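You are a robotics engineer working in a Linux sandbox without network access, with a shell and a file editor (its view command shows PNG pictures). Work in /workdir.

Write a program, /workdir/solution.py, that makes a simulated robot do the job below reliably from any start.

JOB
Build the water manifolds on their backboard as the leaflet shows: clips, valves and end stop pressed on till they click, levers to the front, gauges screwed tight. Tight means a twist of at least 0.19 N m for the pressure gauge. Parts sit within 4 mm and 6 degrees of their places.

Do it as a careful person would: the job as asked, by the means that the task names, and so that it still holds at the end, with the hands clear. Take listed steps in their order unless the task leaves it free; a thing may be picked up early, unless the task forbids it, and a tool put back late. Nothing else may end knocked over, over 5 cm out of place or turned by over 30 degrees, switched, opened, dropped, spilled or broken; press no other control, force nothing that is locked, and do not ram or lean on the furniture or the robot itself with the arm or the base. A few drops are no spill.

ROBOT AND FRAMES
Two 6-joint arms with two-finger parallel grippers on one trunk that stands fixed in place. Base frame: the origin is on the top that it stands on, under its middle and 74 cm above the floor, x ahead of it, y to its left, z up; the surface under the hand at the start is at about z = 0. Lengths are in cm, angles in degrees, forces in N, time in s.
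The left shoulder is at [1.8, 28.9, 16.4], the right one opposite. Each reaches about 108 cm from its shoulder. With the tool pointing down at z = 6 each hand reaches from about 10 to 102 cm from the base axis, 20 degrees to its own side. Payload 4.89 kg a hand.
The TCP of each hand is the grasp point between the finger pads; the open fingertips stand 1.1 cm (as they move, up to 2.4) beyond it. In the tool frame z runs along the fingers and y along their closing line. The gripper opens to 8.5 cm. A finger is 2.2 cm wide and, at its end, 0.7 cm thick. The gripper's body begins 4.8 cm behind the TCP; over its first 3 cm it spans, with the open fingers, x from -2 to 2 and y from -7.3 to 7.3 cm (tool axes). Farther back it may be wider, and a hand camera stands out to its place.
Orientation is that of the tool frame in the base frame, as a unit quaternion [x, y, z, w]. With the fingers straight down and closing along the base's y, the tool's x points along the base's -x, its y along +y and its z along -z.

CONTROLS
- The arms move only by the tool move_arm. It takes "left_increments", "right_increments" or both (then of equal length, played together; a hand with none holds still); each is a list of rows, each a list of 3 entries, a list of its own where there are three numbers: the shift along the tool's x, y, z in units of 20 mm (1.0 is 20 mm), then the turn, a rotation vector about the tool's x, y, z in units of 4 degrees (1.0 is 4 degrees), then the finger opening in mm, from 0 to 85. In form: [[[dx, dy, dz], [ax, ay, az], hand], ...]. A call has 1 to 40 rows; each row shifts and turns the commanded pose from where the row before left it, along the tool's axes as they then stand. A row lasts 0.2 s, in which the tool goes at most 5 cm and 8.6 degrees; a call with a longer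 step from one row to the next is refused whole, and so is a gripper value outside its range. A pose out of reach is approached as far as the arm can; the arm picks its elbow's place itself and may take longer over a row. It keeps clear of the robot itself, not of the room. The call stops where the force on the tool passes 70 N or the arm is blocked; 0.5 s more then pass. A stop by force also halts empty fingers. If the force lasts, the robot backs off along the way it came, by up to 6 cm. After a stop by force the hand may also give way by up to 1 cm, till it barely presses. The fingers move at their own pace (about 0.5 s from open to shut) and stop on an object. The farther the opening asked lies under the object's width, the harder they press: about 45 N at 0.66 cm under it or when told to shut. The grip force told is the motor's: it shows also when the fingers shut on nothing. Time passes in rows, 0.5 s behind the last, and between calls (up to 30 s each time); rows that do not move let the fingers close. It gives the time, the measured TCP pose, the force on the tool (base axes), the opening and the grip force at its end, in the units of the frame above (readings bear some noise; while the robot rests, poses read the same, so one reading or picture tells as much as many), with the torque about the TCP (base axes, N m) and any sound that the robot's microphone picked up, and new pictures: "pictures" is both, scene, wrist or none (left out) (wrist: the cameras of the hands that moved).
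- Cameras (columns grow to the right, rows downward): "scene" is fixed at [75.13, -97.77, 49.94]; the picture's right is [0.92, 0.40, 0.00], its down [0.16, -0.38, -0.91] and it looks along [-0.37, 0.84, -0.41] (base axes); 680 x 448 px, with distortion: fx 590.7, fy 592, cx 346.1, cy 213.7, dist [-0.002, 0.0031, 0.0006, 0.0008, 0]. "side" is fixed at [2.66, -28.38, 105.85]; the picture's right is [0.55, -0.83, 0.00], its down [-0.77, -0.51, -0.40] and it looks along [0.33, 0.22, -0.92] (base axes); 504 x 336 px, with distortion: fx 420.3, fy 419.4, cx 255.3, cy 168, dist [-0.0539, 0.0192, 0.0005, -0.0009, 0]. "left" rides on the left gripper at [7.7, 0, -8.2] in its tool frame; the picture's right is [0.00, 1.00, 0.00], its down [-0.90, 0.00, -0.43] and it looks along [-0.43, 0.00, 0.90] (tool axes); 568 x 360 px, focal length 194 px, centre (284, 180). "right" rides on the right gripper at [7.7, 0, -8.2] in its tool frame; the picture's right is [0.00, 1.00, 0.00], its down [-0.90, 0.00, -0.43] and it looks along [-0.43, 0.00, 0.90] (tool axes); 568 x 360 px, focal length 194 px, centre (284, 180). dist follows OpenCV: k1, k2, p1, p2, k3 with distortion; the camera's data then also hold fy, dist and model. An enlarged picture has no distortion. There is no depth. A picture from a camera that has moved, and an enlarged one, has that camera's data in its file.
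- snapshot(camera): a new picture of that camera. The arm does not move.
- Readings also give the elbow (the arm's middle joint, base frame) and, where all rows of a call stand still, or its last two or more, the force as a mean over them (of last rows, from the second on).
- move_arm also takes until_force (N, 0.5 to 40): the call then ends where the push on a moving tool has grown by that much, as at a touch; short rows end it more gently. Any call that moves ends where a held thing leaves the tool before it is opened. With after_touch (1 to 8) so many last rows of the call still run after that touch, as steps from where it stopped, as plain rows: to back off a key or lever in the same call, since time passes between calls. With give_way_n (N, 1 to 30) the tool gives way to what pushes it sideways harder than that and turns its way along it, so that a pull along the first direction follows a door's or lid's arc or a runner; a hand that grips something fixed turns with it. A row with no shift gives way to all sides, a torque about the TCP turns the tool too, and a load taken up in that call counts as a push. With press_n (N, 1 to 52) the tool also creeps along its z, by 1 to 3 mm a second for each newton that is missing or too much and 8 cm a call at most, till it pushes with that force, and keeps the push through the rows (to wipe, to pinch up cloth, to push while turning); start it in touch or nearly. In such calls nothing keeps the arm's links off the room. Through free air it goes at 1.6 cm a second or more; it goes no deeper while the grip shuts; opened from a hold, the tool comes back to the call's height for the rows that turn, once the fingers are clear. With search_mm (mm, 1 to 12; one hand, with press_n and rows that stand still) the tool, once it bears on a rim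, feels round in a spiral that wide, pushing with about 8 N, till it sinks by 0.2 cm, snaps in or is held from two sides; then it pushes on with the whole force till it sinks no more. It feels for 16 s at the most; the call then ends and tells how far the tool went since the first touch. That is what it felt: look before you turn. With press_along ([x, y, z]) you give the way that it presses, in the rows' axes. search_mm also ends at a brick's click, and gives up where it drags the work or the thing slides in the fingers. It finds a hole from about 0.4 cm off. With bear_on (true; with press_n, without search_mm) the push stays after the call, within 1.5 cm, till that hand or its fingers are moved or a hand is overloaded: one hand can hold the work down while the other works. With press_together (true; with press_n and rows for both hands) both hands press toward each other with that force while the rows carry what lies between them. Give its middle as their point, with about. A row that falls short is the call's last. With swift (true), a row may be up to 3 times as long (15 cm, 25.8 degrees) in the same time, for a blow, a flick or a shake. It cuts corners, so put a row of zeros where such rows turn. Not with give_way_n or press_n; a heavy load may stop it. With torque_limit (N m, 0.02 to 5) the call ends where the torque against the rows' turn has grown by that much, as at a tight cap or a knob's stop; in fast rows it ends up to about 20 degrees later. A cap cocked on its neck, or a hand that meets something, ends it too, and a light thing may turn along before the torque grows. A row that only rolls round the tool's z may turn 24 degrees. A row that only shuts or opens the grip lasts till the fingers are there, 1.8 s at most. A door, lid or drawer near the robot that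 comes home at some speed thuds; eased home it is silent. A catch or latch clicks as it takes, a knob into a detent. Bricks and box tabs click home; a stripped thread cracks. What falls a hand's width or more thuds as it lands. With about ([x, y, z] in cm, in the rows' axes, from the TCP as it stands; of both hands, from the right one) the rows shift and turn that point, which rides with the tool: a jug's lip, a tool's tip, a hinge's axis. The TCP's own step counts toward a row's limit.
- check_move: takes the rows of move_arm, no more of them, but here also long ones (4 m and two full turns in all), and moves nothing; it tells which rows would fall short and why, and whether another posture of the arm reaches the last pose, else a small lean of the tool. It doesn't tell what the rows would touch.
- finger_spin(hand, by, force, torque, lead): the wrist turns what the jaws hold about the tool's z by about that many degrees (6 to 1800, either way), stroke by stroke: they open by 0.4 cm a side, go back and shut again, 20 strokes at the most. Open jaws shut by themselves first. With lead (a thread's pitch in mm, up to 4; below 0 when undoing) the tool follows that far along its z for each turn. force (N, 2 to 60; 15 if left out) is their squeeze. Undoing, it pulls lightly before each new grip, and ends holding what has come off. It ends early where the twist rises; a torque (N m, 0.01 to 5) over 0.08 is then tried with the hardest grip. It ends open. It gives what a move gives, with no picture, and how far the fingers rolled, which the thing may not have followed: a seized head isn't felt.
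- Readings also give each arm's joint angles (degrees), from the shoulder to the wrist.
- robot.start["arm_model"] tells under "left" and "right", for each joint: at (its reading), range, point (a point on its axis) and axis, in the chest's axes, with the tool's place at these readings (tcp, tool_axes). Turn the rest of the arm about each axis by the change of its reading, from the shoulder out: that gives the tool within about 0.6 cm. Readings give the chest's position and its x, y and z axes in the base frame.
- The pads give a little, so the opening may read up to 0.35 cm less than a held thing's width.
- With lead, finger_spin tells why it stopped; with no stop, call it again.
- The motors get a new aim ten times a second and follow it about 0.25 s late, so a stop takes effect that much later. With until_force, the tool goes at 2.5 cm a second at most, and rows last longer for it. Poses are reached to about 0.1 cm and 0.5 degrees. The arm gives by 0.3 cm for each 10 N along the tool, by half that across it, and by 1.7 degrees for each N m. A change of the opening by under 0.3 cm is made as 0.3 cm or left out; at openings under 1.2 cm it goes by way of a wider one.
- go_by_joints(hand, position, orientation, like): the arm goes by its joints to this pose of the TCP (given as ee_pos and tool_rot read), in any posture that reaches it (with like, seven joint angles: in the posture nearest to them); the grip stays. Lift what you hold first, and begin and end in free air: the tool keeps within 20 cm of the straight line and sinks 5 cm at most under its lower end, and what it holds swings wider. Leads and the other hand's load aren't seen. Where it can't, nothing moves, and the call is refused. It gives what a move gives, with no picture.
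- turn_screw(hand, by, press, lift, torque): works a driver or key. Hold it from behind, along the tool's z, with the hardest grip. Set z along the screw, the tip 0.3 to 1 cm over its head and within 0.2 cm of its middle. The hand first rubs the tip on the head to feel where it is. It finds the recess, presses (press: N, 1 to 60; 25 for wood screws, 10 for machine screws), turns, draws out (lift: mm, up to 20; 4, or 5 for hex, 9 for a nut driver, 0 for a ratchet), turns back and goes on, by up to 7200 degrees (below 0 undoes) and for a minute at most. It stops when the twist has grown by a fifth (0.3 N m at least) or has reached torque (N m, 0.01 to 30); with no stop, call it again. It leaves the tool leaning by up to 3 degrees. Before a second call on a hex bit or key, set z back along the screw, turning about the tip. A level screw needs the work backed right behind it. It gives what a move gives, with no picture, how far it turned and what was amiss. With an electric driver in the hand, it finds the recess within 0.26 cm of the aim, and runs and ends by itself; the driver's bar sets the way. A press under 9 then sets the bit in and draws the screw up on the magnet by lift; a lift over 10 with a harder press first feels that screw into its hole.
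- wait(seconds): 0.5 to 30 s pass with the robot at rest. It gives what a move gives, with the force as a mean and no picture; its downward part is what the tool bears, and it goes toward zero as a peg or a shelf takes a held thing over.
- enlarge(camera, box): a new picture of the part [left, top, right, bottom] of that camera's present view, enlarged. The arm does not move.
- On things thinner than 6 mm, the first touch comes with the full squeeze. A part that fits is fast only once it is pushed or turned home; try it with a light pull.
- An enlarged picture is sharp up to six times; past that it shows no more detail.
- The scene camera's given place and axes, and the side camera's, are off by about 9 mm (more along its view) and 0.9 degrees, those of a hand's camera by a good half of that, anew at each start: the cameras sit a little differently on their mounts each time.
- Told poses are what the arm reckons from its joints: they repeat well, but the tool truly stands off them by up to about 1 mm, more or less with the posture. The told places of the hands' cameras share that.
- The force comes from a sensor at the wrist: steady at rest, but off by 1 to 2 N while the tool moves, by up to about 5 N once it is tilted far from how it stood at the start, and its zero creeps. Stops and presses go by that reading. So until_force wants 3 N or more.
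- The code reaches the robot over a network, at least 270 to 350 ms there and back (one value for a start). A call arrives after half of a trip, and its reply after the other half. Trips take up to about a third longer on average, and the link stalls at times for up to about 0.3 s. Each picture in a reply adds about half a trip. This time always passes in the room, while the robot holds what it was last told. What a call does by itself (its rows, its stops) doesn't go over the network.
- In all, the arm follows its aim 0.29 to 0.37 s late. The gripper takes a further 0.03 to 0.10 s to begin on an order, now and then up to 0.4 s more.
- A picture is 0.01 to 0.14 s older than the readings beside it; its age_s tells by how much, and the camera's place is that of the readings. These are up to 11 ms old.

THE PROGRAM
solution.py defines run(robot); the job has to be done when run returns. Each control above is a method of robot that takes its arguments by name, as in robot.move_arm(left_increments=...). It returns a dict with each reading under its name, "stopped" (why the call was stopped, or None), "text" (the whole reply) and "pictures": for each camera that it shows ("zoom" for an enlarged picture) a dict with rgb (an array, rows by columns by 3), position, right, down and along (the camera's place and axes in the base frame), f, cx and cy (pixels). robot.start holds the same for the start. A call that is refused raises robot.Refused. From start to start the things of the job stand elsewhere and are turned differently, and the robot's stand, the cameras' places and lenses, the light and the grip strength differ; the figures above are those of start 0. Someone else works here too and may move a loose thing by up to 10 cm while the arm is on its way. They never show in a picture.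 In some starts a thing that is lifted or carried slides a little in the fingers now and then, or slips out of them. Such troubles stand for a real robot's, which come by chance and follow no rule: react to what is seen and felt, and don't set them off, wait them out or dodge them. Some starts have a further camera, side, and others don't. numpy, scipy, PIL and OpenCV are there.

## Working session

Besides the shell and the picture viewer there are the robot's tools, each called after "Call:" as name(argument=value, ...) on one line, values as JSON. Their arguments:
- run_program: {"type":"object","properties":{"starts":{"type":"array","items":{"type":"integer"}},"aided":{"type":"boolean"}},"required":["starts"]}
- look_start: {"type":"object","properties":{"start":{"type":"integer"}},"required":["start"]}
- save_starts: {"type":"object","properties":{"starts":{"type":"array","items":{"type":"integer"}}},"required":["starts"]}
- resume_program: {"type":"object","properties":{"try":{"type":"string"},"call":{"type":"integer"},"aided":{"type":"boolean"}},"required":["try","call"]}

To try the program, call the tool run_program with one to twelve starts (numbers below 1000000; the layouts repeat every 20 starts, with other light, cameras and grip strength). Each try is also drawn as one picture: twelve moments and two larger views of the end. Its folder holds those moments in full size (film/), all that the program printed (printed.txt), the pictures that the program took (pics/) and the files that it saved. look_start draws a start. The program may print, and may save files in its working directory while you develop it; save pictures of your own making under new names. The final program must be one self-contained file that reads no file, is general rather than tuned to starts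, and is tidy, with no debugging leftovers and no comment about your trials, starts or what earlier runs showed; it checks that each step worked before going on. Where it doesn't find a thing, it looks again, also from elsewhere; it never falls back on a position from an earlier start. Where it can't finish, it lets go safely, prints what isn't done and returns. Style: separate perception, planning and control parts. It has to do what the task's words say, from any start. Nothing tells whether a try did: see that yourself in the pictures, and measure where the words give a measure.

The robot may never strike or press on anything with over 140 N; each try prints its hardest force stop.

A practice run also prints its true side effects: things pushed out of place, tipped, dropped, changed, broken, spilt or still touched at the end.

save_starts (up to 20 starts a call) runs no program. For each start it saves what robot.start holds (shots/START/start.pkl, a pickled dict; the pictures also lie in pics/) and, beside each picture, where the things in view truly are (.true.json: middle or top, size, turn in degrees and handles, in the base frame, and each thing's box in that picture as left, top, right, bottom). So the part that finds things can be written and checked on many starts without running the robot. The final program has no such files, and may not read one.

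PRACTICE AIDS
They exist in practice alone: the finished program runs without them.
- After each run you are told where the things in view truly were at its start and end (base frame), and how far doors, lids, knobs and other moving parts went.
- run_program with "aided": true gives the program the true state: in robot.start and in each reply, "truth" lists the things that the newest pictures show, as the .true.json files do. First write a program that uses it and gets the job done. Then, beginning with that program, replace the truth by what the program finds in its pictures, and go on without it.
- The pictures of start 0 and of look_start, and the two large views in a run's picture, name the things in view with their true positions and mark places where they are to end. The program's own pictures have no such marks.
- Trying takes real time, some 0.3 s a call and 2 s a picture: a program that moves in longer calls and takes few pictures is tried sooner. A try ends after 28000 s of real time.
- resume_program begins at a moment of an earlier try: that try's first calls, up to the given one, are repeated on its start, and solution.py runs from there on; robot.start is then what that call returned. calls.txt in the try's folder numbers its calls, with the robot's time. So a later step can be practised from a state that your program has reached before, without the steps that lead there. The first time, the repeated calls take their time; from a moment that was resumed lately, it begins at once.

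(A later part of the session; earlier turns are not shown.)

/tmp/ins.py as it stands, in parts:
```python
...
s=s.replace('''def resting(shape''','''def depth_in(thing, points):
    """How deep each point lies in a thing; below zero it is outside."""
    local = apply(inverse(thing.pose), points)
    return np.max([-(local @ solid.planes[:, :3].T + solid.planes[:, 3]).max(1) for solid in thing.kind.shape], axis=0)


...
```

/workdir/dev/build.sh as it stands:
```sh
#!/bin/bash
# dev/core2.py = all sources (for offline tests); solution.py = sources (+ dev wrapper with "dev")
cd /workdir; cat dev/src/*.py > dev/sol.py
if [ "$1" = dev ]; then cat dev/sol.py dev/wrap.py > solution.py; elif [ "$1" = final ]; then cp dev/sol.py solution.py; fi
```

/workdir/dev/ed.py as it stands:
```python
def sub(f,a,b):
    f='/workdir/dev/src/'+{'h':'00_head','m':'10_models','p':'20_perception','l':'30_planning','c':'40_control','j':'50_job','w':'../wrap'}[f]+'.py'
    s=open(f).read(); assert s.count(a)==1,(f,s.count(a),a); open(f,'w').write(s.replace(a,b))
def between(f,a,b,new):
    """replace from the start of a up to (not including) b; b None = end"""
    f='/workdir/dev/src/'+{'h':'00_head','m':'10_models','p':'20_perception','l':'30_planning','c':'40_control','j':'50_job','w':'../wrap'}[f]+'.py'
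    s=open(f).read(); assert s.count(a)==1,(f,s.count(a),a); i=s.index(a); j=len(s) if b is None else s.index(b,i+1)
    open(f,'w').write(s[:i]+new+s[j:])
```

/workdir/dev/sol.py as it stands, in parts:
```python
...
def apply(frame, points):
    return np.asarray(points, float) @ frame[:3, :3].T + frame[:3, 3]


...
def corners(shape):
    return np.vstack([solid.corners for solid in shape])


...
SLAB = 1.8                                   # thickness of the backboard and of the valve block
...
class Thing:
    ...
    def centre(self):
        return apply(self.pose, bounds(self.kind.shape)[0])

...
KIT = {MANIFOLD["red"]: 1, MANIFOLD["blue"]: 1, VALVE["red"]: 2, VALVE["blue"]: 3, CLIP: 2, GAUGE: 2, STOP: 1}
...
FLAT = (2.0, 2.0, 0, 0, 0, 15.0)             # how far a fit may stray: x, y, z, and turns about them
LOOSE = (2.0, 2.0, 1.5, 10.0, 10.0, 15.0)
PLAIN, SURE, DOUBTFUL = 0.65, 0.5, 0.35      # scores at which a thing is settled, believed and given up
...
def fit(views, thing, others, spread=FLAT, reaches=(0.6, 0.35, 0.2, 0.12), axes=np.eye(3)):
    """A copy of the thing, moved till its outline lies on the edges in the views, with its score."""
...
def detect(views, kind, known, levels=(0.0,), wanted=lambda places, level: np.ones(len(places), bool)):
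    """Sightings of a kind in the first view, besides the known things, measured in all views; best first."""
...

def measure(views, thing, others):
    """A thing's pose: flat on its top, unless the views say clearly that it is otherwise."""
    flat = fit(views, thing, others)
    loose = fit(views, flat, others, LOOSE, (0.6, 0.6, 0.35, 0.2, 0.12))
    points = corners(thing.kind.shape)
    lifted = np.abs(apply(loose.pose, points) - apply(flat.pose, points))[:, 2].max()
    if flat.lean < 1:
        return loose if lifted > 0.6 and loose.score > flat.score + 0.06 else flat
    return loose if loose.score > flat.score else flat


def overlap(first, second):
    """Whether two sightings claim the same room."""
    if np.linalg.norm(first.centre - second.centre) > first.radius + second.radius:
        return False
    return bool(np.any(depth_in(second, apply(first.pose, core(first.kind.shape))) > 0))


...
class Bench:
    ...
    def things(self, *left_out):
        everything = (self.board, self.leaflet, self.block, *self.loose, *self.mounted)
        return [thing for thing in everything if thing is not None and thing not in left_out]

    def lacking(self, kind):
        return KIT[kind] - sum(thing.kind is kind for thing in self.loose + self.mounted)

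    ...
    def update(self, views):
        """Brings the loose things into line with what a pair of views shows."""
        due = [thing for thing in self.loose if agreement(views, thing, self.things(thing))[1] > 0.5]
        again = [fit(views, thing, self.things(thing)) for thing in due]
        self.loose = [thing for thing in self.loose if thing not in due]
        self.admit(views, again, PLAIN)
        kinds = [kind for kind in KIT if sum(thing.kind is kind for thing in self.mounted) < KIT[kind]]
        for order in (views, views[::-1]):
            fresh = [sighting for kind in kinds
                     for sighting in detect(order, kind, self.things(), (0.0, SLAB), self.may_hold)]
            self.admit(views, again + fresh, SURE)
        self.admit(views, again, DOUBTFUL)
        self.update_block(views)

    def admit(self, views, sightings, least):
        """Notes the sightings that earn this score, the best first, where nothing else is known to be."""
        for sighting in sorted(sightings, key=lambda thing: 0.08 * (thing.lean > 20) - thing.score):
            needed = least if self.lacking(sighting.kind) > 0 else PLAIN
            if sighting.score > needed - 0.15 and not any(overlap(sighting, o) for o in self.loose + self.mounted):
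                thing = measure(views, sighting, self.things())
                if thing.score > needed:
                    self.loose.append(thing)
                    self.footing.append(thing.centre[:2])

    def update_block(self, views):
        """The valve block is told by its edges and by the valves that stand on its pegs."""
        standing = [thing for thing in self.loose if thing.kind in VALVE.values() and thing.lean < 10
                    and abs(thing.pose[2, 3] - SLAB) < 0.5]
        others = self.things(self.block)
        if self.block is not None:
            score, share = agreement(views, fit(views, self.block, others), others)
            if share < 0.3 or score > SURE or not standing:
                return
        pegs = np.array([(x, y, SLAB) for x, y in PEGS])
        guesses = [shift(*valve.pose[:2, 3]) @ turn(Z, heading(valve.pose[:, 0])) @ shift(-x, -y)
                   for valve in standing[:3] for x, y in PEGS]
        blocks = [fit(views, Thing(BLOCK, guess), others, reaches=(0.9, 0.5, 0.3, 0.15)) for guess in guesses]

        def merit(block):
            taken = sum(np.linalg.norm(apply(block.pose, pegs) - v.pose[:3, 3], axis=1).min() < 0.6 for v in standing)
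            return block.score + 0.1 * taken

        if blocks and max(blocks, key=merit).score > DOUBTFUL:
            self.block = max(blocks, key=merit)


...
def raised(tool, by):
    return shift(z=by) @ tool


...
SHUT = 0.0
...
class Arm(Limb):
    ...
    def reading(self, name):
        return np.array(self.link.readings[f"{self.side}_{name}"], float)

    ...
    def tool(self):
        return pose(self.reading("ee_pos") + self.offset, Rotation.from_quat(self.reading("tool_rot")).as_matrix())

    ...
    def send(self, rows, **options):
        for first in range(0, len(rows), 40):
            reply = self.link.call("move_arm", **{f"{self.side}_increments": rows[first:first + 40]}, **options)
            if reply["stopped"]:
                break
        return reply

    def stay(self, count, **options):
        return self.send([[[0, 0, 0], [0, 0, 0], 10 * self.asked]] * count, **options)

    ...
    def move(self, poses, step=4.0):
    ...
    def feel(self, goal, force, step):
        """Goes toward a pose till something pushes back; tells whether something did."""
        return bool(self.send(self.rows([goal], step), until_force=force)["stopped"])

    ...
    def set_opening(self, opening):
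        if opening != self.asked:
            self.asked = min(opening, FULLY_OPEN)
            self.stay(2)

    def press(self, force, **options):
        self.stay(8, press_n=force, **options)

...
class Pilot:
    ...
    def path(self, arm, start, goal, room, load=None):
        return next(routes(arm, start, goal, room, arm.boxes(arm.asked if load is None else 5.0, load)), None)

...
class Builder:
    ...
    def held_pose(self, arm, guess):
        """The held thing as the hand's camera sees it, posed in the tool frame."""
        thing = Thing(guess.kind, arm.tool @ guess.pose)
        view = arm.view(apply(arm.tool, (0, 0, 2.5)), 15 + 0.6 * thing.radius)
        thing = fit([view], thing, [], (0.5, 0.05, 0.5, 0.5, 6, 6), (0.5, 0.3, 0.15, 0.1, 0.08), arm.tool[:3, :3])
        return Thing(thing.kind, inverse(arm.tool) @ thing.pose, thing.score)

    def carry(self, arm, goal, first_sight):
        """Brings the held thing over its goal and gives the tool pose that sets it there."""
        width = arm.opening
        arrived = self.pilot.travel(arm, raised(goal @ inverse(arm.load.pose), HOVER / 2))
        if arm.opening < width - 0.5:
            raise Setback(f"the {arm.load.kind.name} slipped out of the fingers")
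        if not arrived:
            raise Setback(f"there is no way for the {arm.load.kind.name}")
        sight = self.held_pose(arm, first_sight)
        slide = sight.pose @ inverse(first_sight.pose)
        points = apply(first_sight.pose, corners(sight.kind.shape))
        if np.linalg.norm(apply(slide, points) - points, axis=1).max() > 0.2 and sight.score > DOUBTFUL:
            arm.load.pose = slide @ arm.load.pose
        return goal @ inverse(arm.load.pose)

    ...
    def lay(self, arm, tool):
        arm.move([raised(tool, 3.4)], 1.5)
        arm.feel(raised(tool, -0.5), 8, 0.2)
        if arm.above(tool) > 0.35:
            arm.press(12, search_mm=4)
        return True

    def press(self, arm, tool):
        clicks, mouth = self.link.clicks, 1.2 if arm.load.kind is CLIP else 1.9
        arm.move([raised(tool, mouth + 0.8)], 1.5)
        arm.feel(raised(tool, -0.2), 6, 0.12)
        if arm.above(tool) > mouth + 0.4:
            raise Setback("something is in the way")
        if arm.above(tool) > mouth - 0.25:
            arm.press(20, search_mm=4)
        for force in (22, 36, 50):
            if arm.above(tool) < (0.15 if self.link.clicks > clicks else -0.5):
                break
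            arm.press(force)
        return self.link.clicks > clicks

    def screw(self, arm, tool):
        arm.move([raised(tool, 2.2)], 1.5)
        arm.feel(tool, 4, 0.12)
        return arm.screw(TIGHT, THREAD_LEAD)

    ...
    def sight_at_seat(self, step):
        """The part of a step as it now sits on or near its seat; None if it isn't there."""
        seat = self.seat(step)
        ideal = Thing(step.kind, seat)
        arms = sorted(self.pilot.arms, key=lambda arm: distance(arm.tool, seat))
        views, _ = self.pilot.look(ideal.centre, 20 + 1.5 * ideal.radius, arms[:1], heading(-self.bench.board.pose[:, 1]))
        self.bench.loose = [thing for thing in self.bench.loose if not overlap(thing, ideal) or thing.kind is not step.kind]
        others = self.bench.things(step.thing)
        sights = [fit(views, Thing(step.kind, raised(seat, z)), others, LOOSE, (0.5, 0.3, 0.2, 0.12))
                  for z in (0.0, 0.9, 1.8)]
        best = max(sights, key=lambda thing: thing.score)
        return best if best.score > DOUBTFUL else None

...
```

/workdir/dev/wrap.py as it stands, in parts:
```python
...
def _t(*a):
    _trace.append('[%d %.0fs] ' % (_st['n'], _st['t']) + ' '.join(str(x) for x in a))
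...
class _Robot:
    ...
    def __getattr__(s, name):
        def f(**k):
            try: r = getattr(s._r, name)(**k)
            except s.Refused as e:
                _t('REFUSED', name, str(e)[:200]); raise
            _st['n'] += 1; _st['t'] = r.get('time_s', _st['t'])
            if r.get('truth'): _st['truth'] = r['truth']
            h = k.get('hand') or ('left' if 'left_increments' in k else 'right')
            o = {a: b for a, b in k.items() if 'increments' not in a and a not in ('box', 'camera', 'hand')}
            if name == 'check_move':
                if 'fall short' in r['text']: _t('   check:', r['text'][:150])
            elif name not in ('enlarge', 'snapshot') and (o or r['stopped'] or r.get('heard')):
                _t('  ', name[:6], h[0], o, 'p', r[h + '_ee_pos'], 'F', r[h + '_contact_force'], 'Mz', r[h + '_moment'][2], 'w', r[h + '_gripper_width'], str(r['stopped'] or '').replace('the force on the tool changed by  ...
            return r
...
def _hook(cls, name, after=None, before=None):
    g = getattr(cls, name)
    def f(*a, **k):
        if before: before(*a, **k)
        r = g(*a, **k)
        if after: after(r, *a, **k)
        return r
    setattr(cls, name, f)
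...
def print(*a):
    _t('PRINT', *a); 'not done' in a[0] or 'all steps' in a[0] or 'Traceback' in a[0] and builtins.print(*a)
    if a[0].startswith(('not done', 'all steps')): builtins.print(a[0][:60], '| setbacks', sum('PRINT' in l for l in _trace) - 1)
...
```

```bash
cd /workdir && python - <<'EOF'
import sys; sys.path.insert(0,'dev')
from ed import *
between('p','''def measure(views''','''def overlap(''','''def measure(views, flat, others):
    """A thing's pose: as it was fitted flat on its top, unless the views say clearly that it is otherwise."""
    loose = fit(views, flat, others, LOOSE, (0.6, 0.6, 0.35, 0.2, 0.12))
    points = corners(flat.kind.shape)
    lifted = np.abs(apply(loose.pose, points) - apply(flat.pose, points))[:, 2].max()
    if flat.lean < 1:
        return loose if lifted > 0.6 and loose.score > flat.score + 0.06 else flat
    return loose if loose.score > flat.score else flat


''')
sub('p','''LOOSE = (2.0''','''UPRIGHT = (1.0, 1.0, 1.0, 0, 0, 15.0)
LOOSE = (2.0''')
between('p','''        self.admit(views, again, PLAIN)''','''    def update_block(''','''        self.admit(views, again, PLAIN)
        kinds = [kind for kind in KIT if sum(thing.kind is kind for thing in self.mounted) < KIT[kind]]
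        for order in (views, views[::-1]):
            fresh = [sighting for kind in kinds
                     for sighting in detect(order, kind, self.things(), (0.0, SLAB), self.may_hold)
                     if not any(overlap(sighting, thing) for thing in self.mounted)]
            self.admit(views, again + fresh, SURE)
        self.admit(views, again, DOUBTFUL)
        self.update_block(views)

    def admit(self, views, sightings, least):
        """Notes the sightings that earn this score, the best first, where nothing else is known to be."""
        for sighting in sorted(sightings, key=lambda thing: 0.08 * (thing.lean > 20) - thing.score):
            needed = least if self.lacking(sighting.kind) > 0 else PLAIN
            if sighting.score > needed - 0.15 and not any(overlap(sighting, thing) for thing in self.loose):
                thing = measure(views, fit(views, sighting, self.things()), self.things())
                if thing.score > needed:
                    self.loose.append(thing)
                    self.footing.append(thing.centre[:2])

''')
sub('j','''        sights = [fit(views, Thing(step.kind, raised(seat, z)), others, LOOSE, (0.5, 0.3, 0.2, 0.12))
                  for z in (0.0, 0.9, 1.8)]
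        best = max(sights, key=lambda thing: thing.score)
''','''        sights = [fit(views, Thing(step.kind, raised(seat, z)), others, UPRIGHT, (0.5, 0.3, 0.2, 0.12))
                  for z in (0.0, 0.9, 1.8)]
        best = measure(views, max(sights, key=lambda thing: thing.score), others)
''')
sub('j','''        sight = self.held_pose(arm, first_sight)
''','''        sight = self.held_pose(arm, arm.load)
''')
sub('j','''        arm.move([raised(tool, 3.4)], 1.5)
        arm.feel(raised(tool, -0.5), 8, 0.2)
''','''        arm.feel(raised(tool, -0.5), 8, 0.25)
''')
sub('j','''        arm.move([raised(tool, mouth + 0.8)], 1.5)
        arm.feel(raised(tool, -0.2), 6, 0.12)
''','''        arm.feel(raised(tool, -0.2), 6, 0.15)
''')
sub('j','''        arm.move([raised(tool, 2.2)], 1.5)
        arm.feel(tool, 4, 0.12)
''','''        arm.feel(tool, 4, 0.15)
''')
sub('c','''        self.stay(8, press_n=force, **options)''','''        self.stay(8, press_n=force, press_along=(-self.tool[2, :3]).tolist(), **options)''')
sub('w',"a not in ('box', 'camera', 'hand')","a not in ('box', 'camera', 'hand', 'press_along')")
EOF
dev/build.sh dev
cat > dev/tr.sh <<'EOF'
#!/bin/bash
# tr.sh RUN FROM [N] : trace from the first line matching FROM
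R=$(ls -d /workdir/runs/*$1* | tail -1); grep -v -e known -e ' park ' -e 'carried' $R/trace.txt | sed -n "/$2/,\$p" | sed -e "s/move_a //; s/'until_force'/uf/; s/stopped in row.*(rig/touch/; s/stopped in row.*(lef/touch/; s/  */ /g" | cut -c1-${W:-210} | head -${3:-60}
EOF
chmod +x dev/tr.sh
```

```text
(no output)
```

Call:
run_program(starts=[0], aided=true)

```text
start 0: the program ran to its end; ended at 1189 s after 587 calls; force stops 0; side effects: none; picture: runs/016_start0/film.png
truly, at the start (base frame, cm): hot manifold middle [28.6, -19.3, 2.8], turned -53.0 degrees; cold manifold middle [17.7, -24.8, 2.8], turned -41.0 degrees; saddle clip middle [49.2, -29.8, 1.1], turned -53.0 degrees; saddle clip middle [67.3, -24.0, 1.1], turned -29.0 degrees; ball valve middle [14.1, 11.2, 6.0], turned -24.0 degrees; ball valve middle [22.0, 14.3, 6.0], turned -24.0 degrees; ball valve middle [18.9, 22.2, 6.0], turned -24.0 degrees; ball valve middle [19.6, 8.8, 6.0], turned -24.0 degrees; ball valve middle [24.4, 19.8, 6.0], turned -24.0 degrees; end stop middle [16.7, 17.1, 3.3], turned -24.0 degrees; pressure gauge middle [52.0, -44.4, 2.1], turned -71.0 degrees; pressure gauge middle [74.7, -37.7, 2.1], turned -164.0 degrees; manifold leaflet middle [56.1, 2.2, 13.3], turned -47.0 degrees; valve block middle [19.4, 15.9, 1.4], turned -24.0 degrees
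truly, at the end (base frame, cm): hot manifold middle [40.7, -7.2, 5.7], turned -45.0 degrees; cold manifold middle [34.6, -13.0, 5.7], turned -45.0 degrees; saddle clip middle [29.0, -1.4, 7.1], turned -45.0 degrees; saddle clip middle [48.1, -20.5, 7.1], turned -45.0 degrees; ball valve middle [32.3, -11.3, 10.7], turned -45.0 degrees; ball valve middle [28.8, -7.8, 10.7], turned -45.0 degrees; ball valve middle [35.8, -14.9, 10.7], turned -45.0 degrees; ball valve middle [34.8, -1.9, 10.7], turned -46.0 degrees; ball valve middle [38.4, -5.5, 10.7], turned -45.0 degrees; end stop middle [42.2, -8.7, 8.0], turned -150.0 degrees; pressure gauge middle [47.4, -13.9, 8.6], turned -31.0 degrees; pressure gauge middle [41.3, -19.7, 8.6], turned -150.0 degrees; manifold leaflet middle [56.1, 2.2, 13.3], turned -47.0 degrees; valve block middle [19.4, 15.9, 1.4], turned -24.0 degrees
all steps done and checked | setbacks 0
cpu 59s views 108
```

```bash
cd /workdir && dev/tr.sh 016 "attempt end stop" 80
```

```text
[345 577s] == attempt end stop on outlet 3
[357 591s] scan right v67 [17. 17. 3.] 27 loose 6
[357 591s] inspect end stop c=[16.67 17.12 3.3 ] yaw=-9.1 lean=0.0 s=0.80 [('end st', [16.7, 17.1, 3.3], -24.0, 0)]
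[364 605s] r {uf: 7} p [16.66, 17.13, 5.25] F [0.5, -0.2, 0.6] Mz 0.01 w 3.92 
[366 606s] held v69 d [-0.47 -0.02 0.5 ] rot [-0.2 5.2 -0.6] s 0.88 nominal [16.68 17.13 3.32] -9.0 [('end st', [16.7, 17.1, 3.3], -24.0, 0)]
[366 606s] picked v69 right w 2.48/2.50 open 3.9 cost 0.0 hdg -69 tilt 0 [('end st', [16.7, 17.1, 3.3], -24.0, 0)]
[371 618s] held v70 d [-0.46 -0.02 0.49] rot [-0.2 4.2 0.6] s 0.83 nominal [42.15 -8.61 12.54] -135.2 [('end st', [42.1, -8.6, 12.6], -150.0, 0)]
[372 626s] r {uf: 6} p [42.21, -8.61, 10.08] F [0.9, -0.2, 1.5] Mz -0.01 w 2.48 touch 
[373 628s] r {'press_n': 22} p [42.22, -8.64, 9.95] F [-4.2, -2.7, 21.3] Mz 0.02 w 2.48 snap 
[385 643s] seat v72 [0.02 0.13 0. 0. ] 0.81 [('end st', [42.2, -8.6, 8.0], -150.0, 0)] ideal [42.21 -8.63 8. ]
[385 643s] == attempt blue valve on outlet 1
[396 654s] scan right v74 [22. 14. 6.] 30 loose 5
[396 654s] inspect blue valve c=[22.01 14.25 6.01] yaw=-23.8 lean=0.0 s=0.79 [('ball v', [22.0, 14.3, 6.0], -24.0, 0)]
[403 667s] r {uf: 7} p [22.17, 14.63, 10.42] F [0.9, 0.1, 0.0] Mz -0.01 w 2.92 
[405 668s] held v76 d [ 0.05 -0.02 -0.1 ] rot [-0.2 -0.9 -0.1] s 0.80 nominal [21.99 14.22 6.02] -23.4 [('ball v', [22.0, 14.3, 6.0], -24.0, 0)]
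[405 668s] picked v76 right w 1.52/1.55 open 3.0 cost 0.0 hdg -113 tilt 0 [('ball v', [22.0, 14.3, 6.0], -24.0, 0)]
[410 676s] held v77 d [ 0.07 -0.02 -0.12] rot [-0.2 -0.9 -0.6] s 0.80 nominal [28.77 -7.87 15.2 ] -45.3 [('ball v', [28.8, -7.8, 15.2], -46.0, 0)]
[411 682s] r {uf: 6} p [29.12, -7.59, 16.36] F [1.1, -0.1, 0.1] Mz 0.0 w 1.52 touch 
[412 685s] r {'press_n': 22} p [29.19, -7.5, 15.63] F [-0.3, -1.6, 19.9] Mz -0.01 w 1.52 
[413 687s] r {'press_n': 36} p [29.35, -7.38, 15.03] F [-1.2, -0.2, 31.4] Mz -0.01 w 1.52 
[414 690s] r {'press_n': 50} p [29.26, -7.46, 14.56] F [-4.2, -6.5, 49.0] Mz 0.0 w 1.52 snap 
[427 706s] seat v79 [0.17 0.11 0. 0.22] 0.79 [('ball v', [28.9, -7.8, 10.7], -45.0, 1)] ideal [28.84 -7.91 10.71]
[427 706s] == attempt blue valve on outlet 2
[439 718s] scan right v81 [14. 11. 6.] 30 loose 4
[439 718s] inspect blue valve c=[14.12 11.17 6.01] yaw=-23.5 lean=0.0 s=0.80 [('ball v', [14.1, 11.2, 6.0], -24.0, 0)]
[440 718s] check: right hand would fall short: row 2, 3, 4 (row 2: the arm would meet the other arm; short by 3.5 cm and 2.0 degrees; another posture of the arm reaches
[450 744s] l {uf: 7} p [14.27, 11.54, 10.48] F [0.3, -0.7, 0.6] Mz 0.03 w 3.0 
[452 746s] held v83 d [-0.04 0.01 -0.01] rot [ 0. -0.5 -0.6] s 0.81 nominal [14.11 11.17 5.94] -23.3 [('ball v', [14.1, 11.2, 6.0], -24.0, 0)]
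[452 746s] picked v83 left w 1.52/1.55 open 3.0 cost 0.5 hdg -114 tilt 0 [('ball v', [14.1, 11.2, 6.0], -24.0, 0)]
[457 754s] held v84 d [ 0.09 -0. -0.23] rot [-0. -1. -0.6] s 0.77 nominal [ 32.41 -11.42 15.17] -44.7 [('ball v', [32.4, -11.4, 15.3], -45.0, 1)]
[458 760s] l {uf: 6} p [32.69, -11.13, 16.29] F [0.4, -0.4, -0.3] Mz 0.03 w 1.52 touch 
[459 763s] l {'press_n': 22} p [32.69, -11.16, 15.59] F [-1.3, 0.4, 19.6] Mz 0.03 w 1.52 
[460 766s] l {'press_n': 36} p [32.65, -11.16, 14.64] F [-3.4, 3.5, 30.7] Mz 0.02 w 1.52 snap 
[473 781s] seat v86 [ 0.04 -0.05 0. 0.94] 0.79 [('ball v', [32.4, -11.4, 10.7], -45.0, 0)] ideal [ 32.37 -11.44 10.71]
[473 781s] == attempt blue valve on outlet 3
[485 801s] scan right v88 [19. 22. 6.] 30 loose 3
[485 801s] inspect blue valve c=[18.91 22.17 6. ] yaw=-24.2 lean=0.0 s=0.79 [('ball v', [18.9, 22.2, 6.0], -24.0, 0)]
[492 813s] r {uf: 7} p [19.02, 22.55, 10.31] F [0.8, -0.7, 1.2] Mz 0.0 w 2.92 
[494 815s] held v90 d [ 0.09 -0.02 -0.02] rot [-0.2 -0.6 -0.3] s 0.80 nominal [18.93 22.19 6.03] -23.7 [('ball v', [18.9, 22.2, 6.0], -24.0, 0)]
[494 815s] picked v90 right w 1.52/1.55 open 3.0 cost 0.0 hdg -114 tilt 0 [('ball v', [18.9, 22.2, 6.0], -24.0, 0)]
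[499 826s] held v91 d [ 0.11 -0.02 -0.04] rot [-0.2 -0.5 -0.3] s 0.79 nominal [ 35.88 -14.91 15.19] -45.5 [('ball v', [35.9, -14.9, 15.1], -45.0, 0)]
[500 832s] r {uf: 6} p [36.19, -14.66, 16.25] F [1.4, -0.5, 0.1] Mz 0.02 w 1.52 touch 
[501 835s] r {'press_n': 22} p [36.27, -14.65, 15.52] F [-1.4, -1.6, 19.0] Mz -0.01 w 1.52 
[502 837s] r {'press_n': 36} p [36.35, -14.54, 14.71] F [-1.9, -1.4, 30.9] Mz 0.01 w 1.52 snap 
[515 852s] seat v93 [0.12 0.07 0. 1.07] 0.78 [('ball v', [36.0, -14.9, 10.7], -45.0, 1)] ideal [ 35.91 -14.98 10.71]
[515 852s] == attempt gauge on the hot manifold
[524 863s] scan right v95 [ 52. -44. 2.] 28 loose 2
[524 863s] inspect gauge c=[ 51.96 -44.43 2.13] yaw=-15.8 lean=0.0 s=0.86 [('pressu', [52.0, -44.4, 2.1], -71.0, 0)]
[531 875s] r {uf: 7} p [51.96, -44.42, 4.86] F [0.6, -0.8, 0.8] Mz -0.01 w 5.85 
[533 877s] held v97 d [ 0.11 -0.03 -0.15] rot [-0.1 3.2 -2.3] s 0.64 nominal [ 51.95 -44.43 2.15] -16.6 [('pressu', [51.9, -44.4, 2.1], -71.0, 0)]
[533 877s] picked v97 right w 4.33/4.40 open 5.8 cost 0.1 hdg 164 tilt 0 [('pressu', [51.9, -44.4, 2.1], -71.0, 0)]
[538 885s] held v98 d [ 0.11 -0.03 -0.15] rot [-0.1 3.1 1. ] s 0.57 nominal [ 47.38 -13.78 13.07] 15.4 [('pressu', [47.4, -13.8, 13.0], -39.0, 0)]
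[539 891s] r {uf: 4} p [47.38, -13.82, 12.08] F [0.6, -0.6, 0.4] Mz 0.01 w 4.33 touch 
[540 957s] finger r {'by': 900, 'force': 25, 'torque': 0.26, 'lead': 2.5} p [47.33, -13.83, 11.69] F [0.5, -0.4, 0.1] Mz -0.02 w 6.35 [('fingers rolled', 900.0)]
[541 1008s] finger r {'by': 900, 'force': 25, 'torque': 0.26, 'lead': 2.5} p [47.39, -13.84, 11.55] F [-0.2, -0.4, 1.2] Mz -0.01 w 6.33 the twist at the wrist rose to the torque asked for [('fingers rolled', 53
[551 1018s] seat v100 [0.11 0.15 0. 0. ] 0.86 [('pressu', [47.4, -13.9, 8.6], -31.0, 0)] ideal [ 47.37 -13.79 8.63]
[551 1018s] == attempt gauge on the cold manifold
[560 1029s] scan right v102 [ 75. -38. 2.] 28 loose 1
[560 1029s] inspect gauge c=[ 74.72 -37.69 2.13] yaw=6.5 lean=0.0 s=0.85 [('pressu', [74.7, -37.7, 2.1], -164.0, 0)]
[567 1041s] r {uf: 7} p [74.73, -37.76, 4.84] F [1.0, -0.2, 0.1] Mz 0.0 w 5.85 
[569 1042s] held v104 d [ 0.12 -0.03 -0.12] rot [0.1 3.1 0.3] s 0.70 nominal [ 74.73 -37.76 2.16] 8.0 [('pressu', [74.7, -37.7, 2.1], -163.0, 0)]
[569 1042s] picked v104 right w 4.33/4.40 open 5.8 cost 0.0 hdg 172 tilt 0 [('pressu', [74.7, -37.7, 2.1], -163.0, 0)]
[574 1053s] held v105 d [ 0.12 -0.03 -0.12] rot [ 0.1 3.1 -1.2] s 0.63 nominal [ 41.39 -19.8 13.11] 15.2 [('pressu', [41.4, -19.8, 13.0], -156.0, 0)]
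[575 1060s] r {uf: 4} p [41.41, -19.81, 12.07] F [-0.3, -0.3, 0.5] Mz -0.01 w 4.33 touch 
[576 1126s] finger r {'by': 900, 'force': 25, 'torque': 0.26, 'lead': 2.5} p [41.23, -19.77, 11.75] F [-0.3, -0.8, 0.3] Mz -0.01 w 6.35 [('fingers rolled', 900.0)]
[577 1178s] finger r {'by': 900, 'force': 25, 'torque': 0.26, 'lead': 2.5} p [41.34, -19.81, 11.59] F [0.5, -0.7, 0.4] Mz 0.0 w 6.28 the twist at the wrist rose to the torque asked for [('fingers rolled', 522.0
[587 1188s] seat v107 [0.16 0.09 0. 0. ] 0.87 [('pressu', [41.3, -19.7, 8.6], -150.0, 0)] ideal [ 41.38 -19.83 8.63]
[587 1188s] PRINT all steps done and checked
```

```bash
cd /workdir && mkdir -p bak && cp -r dev/src bak/src_016 && cat > solution.py <<'EOF'
import numpy as np
def run(robot):
    def g(r):
        T=[t for t in r['truth'] if 'gauge' in t['name']]
        t=min(T,key=lambda t:np.linalg.norm(np.array(t['centre'])[:2]-r['right_ee_pos'][:2])); return t['yaw'],t['centre'][2]
    r=robot.move_arm(right_increments=[[[0,0,0],[0,0,0],0]]*3,pictures='wrist'); print('grip',r['right_moment'],g(r), r['right_joint angles'][6])
    out=[]
    for k in range(22):
        r=robot.move_arm(right_increments=[[[0,0,0],[0,0,.25 if k<8 else 1.5],0]]+[[[0,0,0],[0,0,0],0]]*2,pictures='wrist')
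        out.append((r['right_moment'][2],g(r)[0],r.get('heard') or ''))
    print(out)
EOF
```

```text
(no output)
```

Call:
resume_program(try="016_start0", call=577, aided=true)

```text
start 0: the program ran to its end; ended at 1217 s after 23 calls; force stops 0; side effects: mf gauge is still touched; picture: runs/017_start0/film.png
truly, at the start (base frame, cm): hot manifold middle [28.6, -19.3, 2.8], turned -53.0 degrees; cold manifold middle [17.7, -24.8, 2.8], turned -41.0 degrees; saddle clip middle [49.2, -29.8, 1.1], turned -53.0 degrees; saddle clip middle [67.3, -24.0, 1.1], turned -29.0 degrees; ball valve middle [14.1, 11.2, 6.0], turned -24.0 degrees; ball valve middle [22.0, 14.3, 6.0], turned -24.0 degrees; ball valve middle [18.9, 22.2, 6.0], turned -24.0 degrees; ball valve middle [19.6, 8.8, 6.0], turned -24.0 degrees; ball valve middle [24.4, 19.8, 6.0], turned -24.0 degrees; end stop middle [16.7, 17.1, 3.3], turned -24.0 degrees; pressure gauge middle [52.0, -44.4, 2.1], turned -71.0 degrees; pressure gauge middle [74.7, -37.7, 2.1], turned -164.0 degrees; manifold leaflet middle [56.1, 2.2, 13.3], turned -47.0 degrees; valve block middle [19.4, 15.9, 1.4], turned -24.0 degrees
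truly, at the end (base frame, cm): hot manifold middle [40.7, -7.2, 5.7], turned -45.0 degrees; cold manifold middle [34.6, -13.0, 5.7], turned -45.0 degrees; saddle clip middle [29.0, -1.4, 7.1], turned -45.0 degrees; saddle clip middle [48.1, -20.5, 7.1], turned -45.0 degrees; ball valve middle [32.3, -11.3, 10.7], turned -45.0 degrees; ball valve middle [28.8, -7.7, 10.7], turned -45.0 degrees; ball valve middle [35.8, -14.8, 10.7], turned -45.0 degrees; ball valve middle [34.8, -1.9, 10.7], turned -46.0 degrees; ball valve middle [38.4, -5.5, 10.7], turned -45.0 degrees; end stop middle [42.2, -8.7, 8.0], turned -150.0 degrees; pressure gauge middle [47.4, -13.9, 8.6], turned -31.0 degrees; pressure gauge middle [41.3, -19.7, 8.6], turned -156.0 degrees; manifold leaflet middle [56.1, 2.2, 13.3], turned -47.0 degrees; valve block middle [19.4, 15.9, 1.4], turned -24.0 degrees
grip [0.07, -0.01, 0.02] (-150.0, 8.6) 13.5
[(0.35, -150.0, ''), (0.35, -151.0, ''), (0.35, -152.0, ''), (0.34, -153.0, ''), (0.35, -154.0, ''), (0.34, -155.0, ''), (0.33, -156.0, ''), (0.88, -156.0, ''), (1.12, -156.0, ''), (0.9, -156.0, ''), (0.67, -156.0, ''), (0.23, -156.0, ''), (0.98, -156.0, ''), (1.07, -156.0, ''), (0.86, -156.0, ''), (0.58, -156.0, ''), (0.29, -156.0, ''), (1.0, -156.0, ''), (1.07, -156.0, ''), (0.89, -156.0, ''), (0.59, -156.0, ''), (0.26, -156.0, '')]
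```

```bash
cd /workdir && cat >> dev/wrap.py <<'EOF'
def _twist(r, s, torque, lead):
    if r and _st['truth']:
        s.set_opening(SHUT); m = s.reading('moment')[2]
        s.send([[[0, 0, 0], [0, 0, .25], 0]] + [[[0, 0, 0], [0, 0, 0], 0]] * 2); _t('  TWIST %.2f' % (s.reading('moment')[2] - m))
_hook(Arm, 'screw', _twist)
EOF
cat > dev/sum.sh <<'EOF'
#!/bin/bash
# sum.sh NNN : setbacks and oddities of all runs of a batch
for R in /workdir/runs/$1_*; do echo "# $(basename $R) $(grep -c search_mm $R/trace.txt) searches, $(grep -c 'check:' $R/trace.txt) checks; twist $(grep TWIST $R/trace.txt | awk '{print $4}' | xargs)"; grep -e PRINT -e REFUSED $R/trace.txt | grep -v "all steps" | cut -c1-${W:-170} | head -${2:-8}; done
EOF
chmod +x dev/sum.sh; dev/build.sh dev
```

```text
(no output)
```

Call:
run_program(starts=[2,3,11,28], aided=true)

```text
start 2: the program ran to its end; ended at 1204 s after 655 calls; force stops 0; side effects: none; picture: runs/018_start2/film.png
truly, at the start (base frame, cm): hot manifold middle [28.7, 19.8, 2.8], turned -133.0 degrees; cold manifold middle [20.6, 26.5, 2.8], turned -146.0 degrees; saddle clip middle [20.4, -8.8, 1.1], turned -126.0 degrees; saddle clip middle [26.4, -7.0, 1.1], turned -138.0 degrees; ball valve middle [55.7, 46.7, 6.0], turned -164.0 degrees; ball valve middle [51.6, 39.2, 6.0], turned -164.0 degrees; ball valve middle [59.1, 35.1, 6.0], turned -164.0 degrees; ball valve middle [47.5, 44.7, 2.9], turned 173.0 degrees; ball valve middle [53.3, 33.5, 6.0], turned -164.0 degrees; end stop middle [57.5, 40.5, 3.3], turned -164.0 degrees; pressure gauge middle [-0.8, -10.9, 2.1], turned -168.0 degrees; pressure gauge middle [6.2, -14.9, 2.1], turned -135.0 degrees; manifold leaflet middle [56.6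, 2.2, 13.3], turned -134.0 degrees; valve block middle [54.6, 39.6, 1.4], turned -164.0 degrees
truly, at the end (base frame, cm): hot manifold middle [42.3, 8.7, 5.7], turned -135.0 degrees; cold manifold middle [36.4, 14.8, 5.7], turned -135.0 degrees; saddle clip middle [29.0, 1.4, 7.1], turned -135.0 degrees; saddle clip middle [48.1, 20.5, 7.1], turned 45.0 degrees; ball valve middle [34.6, 13.5, 10.7], turned -135.0 degrees; ball valve middle [41.6, 20.6, 10.7], turned -135.0 degrees; ball valve middle [38.0, 17.0, 10.7], turned -135.0 degrees; ball valve middle [44.0, 11.0, 10.7], turned -134.0 degrees; ball valve middle [47.5, 14.5, 10.7], turned -135.0 degrees; end stop middle [40.8, 7.2, 8.0], turned -104.0 degrees; pressure gauge middle [-0.8, -10.9, 2.1], turned -168.0 degrees; pressure gauge middle [35.6, 2.0, 8.6], turned -72.0 degrees; manifold leaflet middle [56.6, 2.2, 13.3], turned -134.0 degrees
not done: gauge on the cold manifold | setbacks 6
cpu 88s views 116

start 3: the program ran to its end; ended at 1338 s after 610 calls; force stops 0; side effects: none; picture: runs/018_start3/film.png
truly, at the start (base frame, cm): hot manifold middle [27.5, -0.9, 2.8], turned -83.0 degrees; cold manifold middle [16.1, 13.3, 2.8], turned -96.0 degrees; saddle clip middle [33.4, -22.7, 1.1], turned -88.0 degrees; saddle clip middle [37.0, -30.4, 1.1], turned -105.0 degrees; ball valve middle [29.2, 37.7, 6.0], turned -60.0 degrees; ball valve middle [35.0, 37.7, 2.9], turned 103.0 degrees; ball valve middle [39.6, 43.6, 6.0], turned -60.0 degrees; ball valve middle [32.1, 32.5, 6.0], turned -60.0 degrees; ball valve middle [42.6, 38.4, 6.0], turned -60.0 degrees; end stop middle [34.8, 40.9, 3.3], turned -60.0 degrees; pressure gauge middle [24.1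, -31.3, 2.1], turned -75.0 degrees; pressure gauge middle [31.0, -38.7, 2.1], turned -58.0 degrees; manifold leaflet middle [60.1, -4.1, 13.3], turned -98.0 degrees; valve block middle [36.3, 38.3, 1.4], turned -60.0 degrees
truly, at the end (base frame, cm): hot manifold middle [43.7, 6.3, 5.7], turned -90.0 degrees; cold manifold middle [35.3, 6.2, 5.7], turned -90.0 degrees; saddle clip middle [39.5, 18.5, 7.1], turned -90.0 degrees; saddle clip middle [39.5, -8.5, 7.1], turned -90.0 degrees; ball valve middle [34.8, 14.0, 10.7], turned -90.0 degrees; ball valve middle [34.8, 4.0, 10.7], turned -90.0 degrees; ball valve middle [34.8, 9.0, 10.7], turned -91.0 degrees; ball valve middle [43.3, 14.1, 10.7], turned -90.0 degrees; ball valve middle [43.3, 9.1, 10.7], turned -91.0 degrees; end stop middle [43.7, 4.1, 8.0], turned 169.0 degrees; pressure gauge middle [43.7, -3.2, 8.6], turned -45.0 degrees; pressure gauge middle [35.2, -3.3, 8.6], turned -20.0 degrees; manifold leaflet middle [60.1, -4.1, 13.3], turned -98.0 degrees; valve block middle [36.3, 38.3, 1.4], turned -60.0 degrees
all steps done and checked | setbacks 0
cpu 64s views 113

start 11: the program ran to its end; ended at 757 s after 459 calls; force stops 0; side effects: none; picture: runs/018_start11/film.png
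truly, at the start (base frame, cm): hot manifold middle [25.7, 2.5, 2.8], turned -95.0 degrees; cold manifold middle [15.0, 7.4, 2.8], turned -86.0 degrees; saddle clip middle [44.3, -18.7, 1.1], turned -92.0 degrees; saddle clip middle [45.8, -25.2, 1.1], turned -81.0 degrees; ball valve middle [25.0, 38.5, 6.0], turned -61.0 degrees; ball valve middle [33.1, 36.1, 6.0], turned -61.0 degrees; ball valve middle [35.5, 44.3, 6.0], turned -61.0 degrees; ball valve middle [27.8, 33.2, 6.0], turned -61.0 degrees; ball valve middle [38.4, 39.0, 6.0], turned -61.0 degrees; end stop middle [30.6, 41.6, 3.3], turned -61.0 degrees; pressure gauge middle [24.1, -37.4, 2.1], turned -57.0 degrees; pressure gauge middle [49.0, -33.8, 2.1], turned -115.0 degrees; wire guard middle [40.5, 111.5, 3.4], turned -90.0 degrees; manifold leaflet middle [62.2, 9.3, 13.3], turned -92.0 degrees
truly, at the end (base frame, cm): hot manifold middle [43.8, 6.3, 5.7], turned -90.0 degrees; cold manifold middle [35.3, 6.1, 5.7], turned -90.0 degrees; saddle clip middle [39.5, 18.5, 7.1], turned -90.0 degrees; saddle clip middle [39.5, -8.5, 7.1], turned -90.0 degrees; ball valve middle [16.4, 44.9, 1.1], turned 168.0 degrees; ball valve middle [34.9, 13.9, 10.7], turned -90.0 degrees; ball valve middle [34.9, 8.9, 10.7], turned -90.0 degrees; ball valve middle [43.3, 14.1, 10.7], turned -90.0 degrees; ball valve middle [43.4, 9.1, 10.7], turned -90.0 degrees; end stop middle [43.8, 4.1, 8.0], turned 171.0 degrees; pressure gauge middle [24.1, -37.4, 2.1], turned -57.0 degrees; pressure gauge middle [49.0, -33.8, 2.1], turned -115.0 degrees; manifold leaflet middle [62.2, 9.3, 13.3], turned -92.0 degrees
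not done: blue valve on outlet 3, gauge on the hot manifold, | setbacks 6
cpu 48s views 87

start 28: the program ran to its end; ended at 1367 s after 662 calls; force stops 0; side effects: none; picture: runs/018_start28/film.png
truly, at the start (base frame, cm): hot manifold middle [29.8, -20.2, 2.8], turned -48.0 degrees; cold manifold middle [15.0, -20.9, 2.8], turned 140.0 degrees; saddle clip middle [52.1, -32.8, 1.1], turned -50.0 degrees; saddle clip middle [59.1, -34.2, 1.1], turned -31.0 degrees; ball valve middle [8.6, 10.0, 6.0], turned -41.0 degrees; ball valve middle [17.1, 10.6, 6.0], turned -41.0 degrees; ball valve middle [16.0, 16.8, 2.9], turned 54.0 degrees; ball valve middle [13.1, 6.1, 6.0], turned -41.0 degrees; ball valve middle [21.0, 15.1, 6.0], turned -41.0 degrees; end stop middle [12.9, 14.9, 3.3], turned -41.0 degrees; pressure gauge middle [51.3, -43.9, 2.1], turned -29.0 degrees; pressure gauge middle [74.0, -32.0, 2.1], turned -25.0 degrees; manifold leaflet middle [62.0, -4.3, 13.3], turned -41.0 degrees; valve block middle [15.1, 12.9, 1.4], turned -41.0 degrees
truly, at the end (base frame, cm): hot manifold middle [40.8, -7.3, 5.7], turned -45.0 degrees; cold manifold middle [34.6, -13.1, 5.7], turned -45.0 degrees; saddle clip middle [29.0, -1.4, 7.1], turned -45.0 degrees; saddle clip middle [48.1, -20.5, 7.1], turned -45.0 degrees; ball valve middle [32.3, -11.4, 10.7], turned -46.0 degrees; ball valve middle [28.8, -7.8, 10.7], turned -46.0 degrees; ball valve middle [35.8, -14.9, 10.7], turned -46.0 degrees; ball valve middle [38.5, -5.6, 10.7], turned -45.0 degrees; ball valve middle [35.0, -2.1, 10.7], turned -45.0 degrees; end stop middle [42.3, -8.8, 8.0], turned -63.0 degrees; pressure gauge middle [47.5, -14.0, 8.6],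 turned 14.0 degrees; pressure gauge middle [41.3, -19.8, 8.6], turned -4.0 degrees; manifold leaflet middle [62.0, -4.3, 13.3], turned -41.0 degrees
all steps done and checked | setbacks 1
cpu 78s views 121
```

```bash
cd /workdir; dev/sum.sh 018
```

```text
# 018_start11 0 searches, 0 checks; twist 
[458 754s] PRINT blue valve on outlet 3: no camera gets over the place to be looked at
[459 757s] PRINT blue valve on outlet 3: no camera gets over the place to be looked at
[459 757s] PRINT blue valve on outlet 3: no camera gets over the place to be looked at
[459 757s] PRINT blue valve on outlet 3: no camera gets over the place to be looked at
[459 757s] PRINT blue valve on outlet 3: no camera gets over the place to be looked at
[459 757s] PRINT blue valve on outlet 3: no camera gets over the place to be looked at
[459 757s] PRINT not done: blue valve on outlet 3, gauge on the hot manifold, gauge on the cold manifold
# 018_start2 0 searches, 35 checks; twist 0.32
[654 1201s] PRINT gauge on the cold manifold: no camera gets over the place to be looked at
[655 1204s] PRINT gauge on the cold manifold: no camera gets over the place to be looked at
[655 1204s] PRINT gauge on the cold manifold: no camera gets over the place to be looked at
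[655 1204s] PRINT gauge on the cold manifold: no camera gets over the place to be looked at
[655 1204s] PRINT gauge on the cold manifold: no camera gets over the place to be looked at
[655 1204s] PRINT gauge on the cold manifold: no camera gets over the place to be looked at
[655 1204s] PRINT not done: gauge on the cold manifold
# 018_start28 0 searches, 0 checks; twist 0.28 0.35
[183 321s] PRINT cold manifold: the fingers met something on the way to the cold manifold
# 018_start3 0 searches, 0 checks; twist 0.22 0.31
```

```bash
cd /workdir && dev/tr.sh 018_start11 "attempt blue valve on outlet 2" 30; dev/tr.sh 018_start28 "attempt cold" 8; W=260 dev/tr.sh 018_start2 "attempt gauge on the hot" 10; grep 'check:' runs/018_start2/trace.txt | cut -c1-140 | awk 'NR%5==1'
```

```text
[418 690s] == attempt blue valve on outlet 2
[427 701s] scan left v81 [35. 44. 6.] 30 loose 4
[427 701s] inspect blue valve c=[35.48 44.31 6.01] yaw=-61.4 lean=0.0 s=0.85 [('ball v', [35.5, 44.3, 6.0], -61.0, 0)]
[434 714s] l {uf: 7} p [35.9, 44.58, 10.39] F [-0.6, -0.2, 0.7] Mz -0.01 w 2.92 
[436 716s] held v83 d [ 0.08 0.03 -0.04] rot [-0. -0.1 -0.1] s 0.79 nominal [35.47 44.36 6.02] -61.3 [('ball v', [35.4, 44.3, 6.0], -61.0, 0)]
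[436 716s] picked v83 left w 1.52/1.55 open 3.0 cost 0.3 hdg -151 tilt 0 [('ball v', [35.4, 44.3, 6.0], -61.0, 0)]
[441 726s] held v84 d [0.13 0.02 0.23] rot [ 0.2 -1.6 0.2] s 0.82 nominal [34.82 8.84 15.2 ] -89.8 [('ball v', [34.8, 8.9, 14.7], -90.0, 1)]
[442 732s] l {uf: 6} p [35.51, 8.95, 16.77] F [-0.8, 0.2, -0.2] Mz -0.02 w 1.52 touch 
[443 734s] l {'press_n': 22} p [35.57, 8.87, 16.05] F [-2.0, 1.5, 18.9] Mz 0.01 w 1.52 
[444 736s] l {'press_n': 36} p [35.71, 8.81, 15.32] F [0.1, 3.4, 28.9] Mz -0.02 w 1.52 
[445 739s] l {'press_n': 50} p [35.61, 8.85, 14.57] F [-6.9, 8.5, 48.3] Mz -0.02 w 1.52 snap 
[458 754s] seat v86 [0.18 0.13 0. 0.21] 0.75 [('ball v', [34.9, 8.9, 10.7], -90.0, 1)] ideal [34.81 8.92 10.71]
[458 754s] == attempt blue valve on outlet 3
[458 754s] PRINT blue valve on outlet 3: no camera gets over the place to be looked at
[459 757s] == attempt blue valve on outlet 3
[459 757s] PRINT blue valve on outlet 3: no camera gets over the place to be looked at
[459 757s] == attempt blue valve on outlet 3
[459 757s] PRINT blue valve on outlet 3: no camera gets over the place to be looked at
[459 757s] == attempt blue valve on outlet 3
[459 757s] PRINT blue valve on outlet 3: no camera gets over the place to be looked at
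[459 757s] == attempt blue valve on outlet 3
[459 757s] PRINT blue valve on outlet 3: no camera gets over the place to be looked at
[459 757s] == attempt blue valve on outlet 3
[459 757s] PRINT blue valve on outlet 3: no camera gets over the place to be looked at
[459 757s] PRINT not done: blue valve on outlet 3, gauge on the hot manifold, gauge on the cold manifold
[165 283s] == attempt cold manifold
[173 297s] scan right v37 [ 13. -20. 2.] 47 loose 11
[173 297s] inspect cold manifold c=[ 15.05 -20.93 2.75] yaw=140.0 lean=0.0 s=0.77 [('cold m', [15.0, -20.9, 2.8], 140.0, 0)]
[183 321s] r {uf: 7} p [15.28, -21.15, 4.97] F [0.2, 0.3, 1.1] Mz 0.02 w 4.22 
[183 321s] PRINT cold manifold: the fingers met something on the way to the cold manifold
[184 322s] == attempt cold manifold
[199 352s] scan left v40 [ 15. -21. 3.] 47 loose 11
[199 352s] inspect cold manifold c=[ 15.05 -20.86 2.75] yaw=140.0 lean=0.0 s=0.75 [('cold m', [15.0, -20.9, 2.8], 140.0, 0)]
[580 1015s] == attempt gauge on the hot manifold
[593 1040s] scan right v108 [ 51. -44. 2.] 28 loose 2
[593 1040s] inspect gauge c=[ 51.33 -43.92 2.13] yaw=-17.7 lean=0.0 s=0.83 [('pressu', [51.3, -43.9, 2.1], -29.0, 0)]
[600 1052s] r {uf: 7} p [51.35, -43.91, 4.79] F [0.7, 0.2, 0.4] Mz 0.01 w 5.81 
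[602 1054s] held v110 d [ 0.1 0.02 -0.14] rot [-0.3 3.5 1.2] s 0.65 nominal [ 51.35 -43.92 2.14] -18.2 [('pressu', [51.3, -43.9, 2.1], -29.0, 0)]
[602 1054s] picked v110 right w 4.39/4.40 open 5.8 cost 0.1 hdg 162 tilt 0 [('pressu', [51.3, -43.9, 2.1], -29.0, 0)]
[607 1061s] held v111 d [ 0.1 0.02 -0.14] rot [-0.2 3.6 1.4] s 0.52 nominal [ 47.35 -13.68 13.15] 15.1 [('pressu', [47.3, -13.7, 13.1], 4.0, 0)]
[608 1068s] r {uf: 4} p [47.39, -13.71, 12.02] F [0.1, 0.1, 0.6] Mz 0.02 w 4.39 touch 
[609 1134s] finger r {'by': 900, 'force': 25, 'torque': 0.26, 'lead': 2.5} p [47.4, -13.9, 11.62] F [0.3, 0.4, 0.2] Mz 0.0 w 6.47 [('fingers rolled', 900.0)]
[610 1184s] finger r {'by': 900, 'force': 25, 'torque': 0.26, 'lead': 2.5} p [47.49, -13.92, 11.36] F [0.1, 0.0, 0.4] Mz 0.01 w 6.53 the twist at the wrist rose to the torque asked for [('fingers rolled', 512.0)]
[112 201s]    check: left hand would fall short: row 2, 3, 4, 5, 6, 7, 8 (row 2: the arm would meet the other arm; short by 2.6 cm and 0.0 d
[117 201s]    check: left hand would fall short: row 2, 3, 4, 5, 6, 7, 8 (row 2: the arm would meet the other arm; short by 2.5 cm and 0.0 d
[122 201s]    check: left hand would fall short: row 2 (row 2: the arm would meet the other arm; short by 0.4 cm and 0.0 degrees; another po
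[586 1003s]    check: right hand would fall short: row 3 (row 3: the arm would meet the other arm; short by 1.6 cm and 0.0 degrees; no clear
[591 1003s]    check: right hand would fall short: row 3 (row 3: the arm would meet the other arm; short by 1.6 cm and 0.0 degrees; no clear
[596 1003s]    check: right hand would fall short: row 3 (row 3: the arm would meet the other arm; short by 1.6 cm and 0.0 degrees; no clear
[608 1018s]    check: left hand would fall short: row 2 (row 2: the arm would meet the other arm; short by 7.6 cm and 0.0 degrees; no clear 
```

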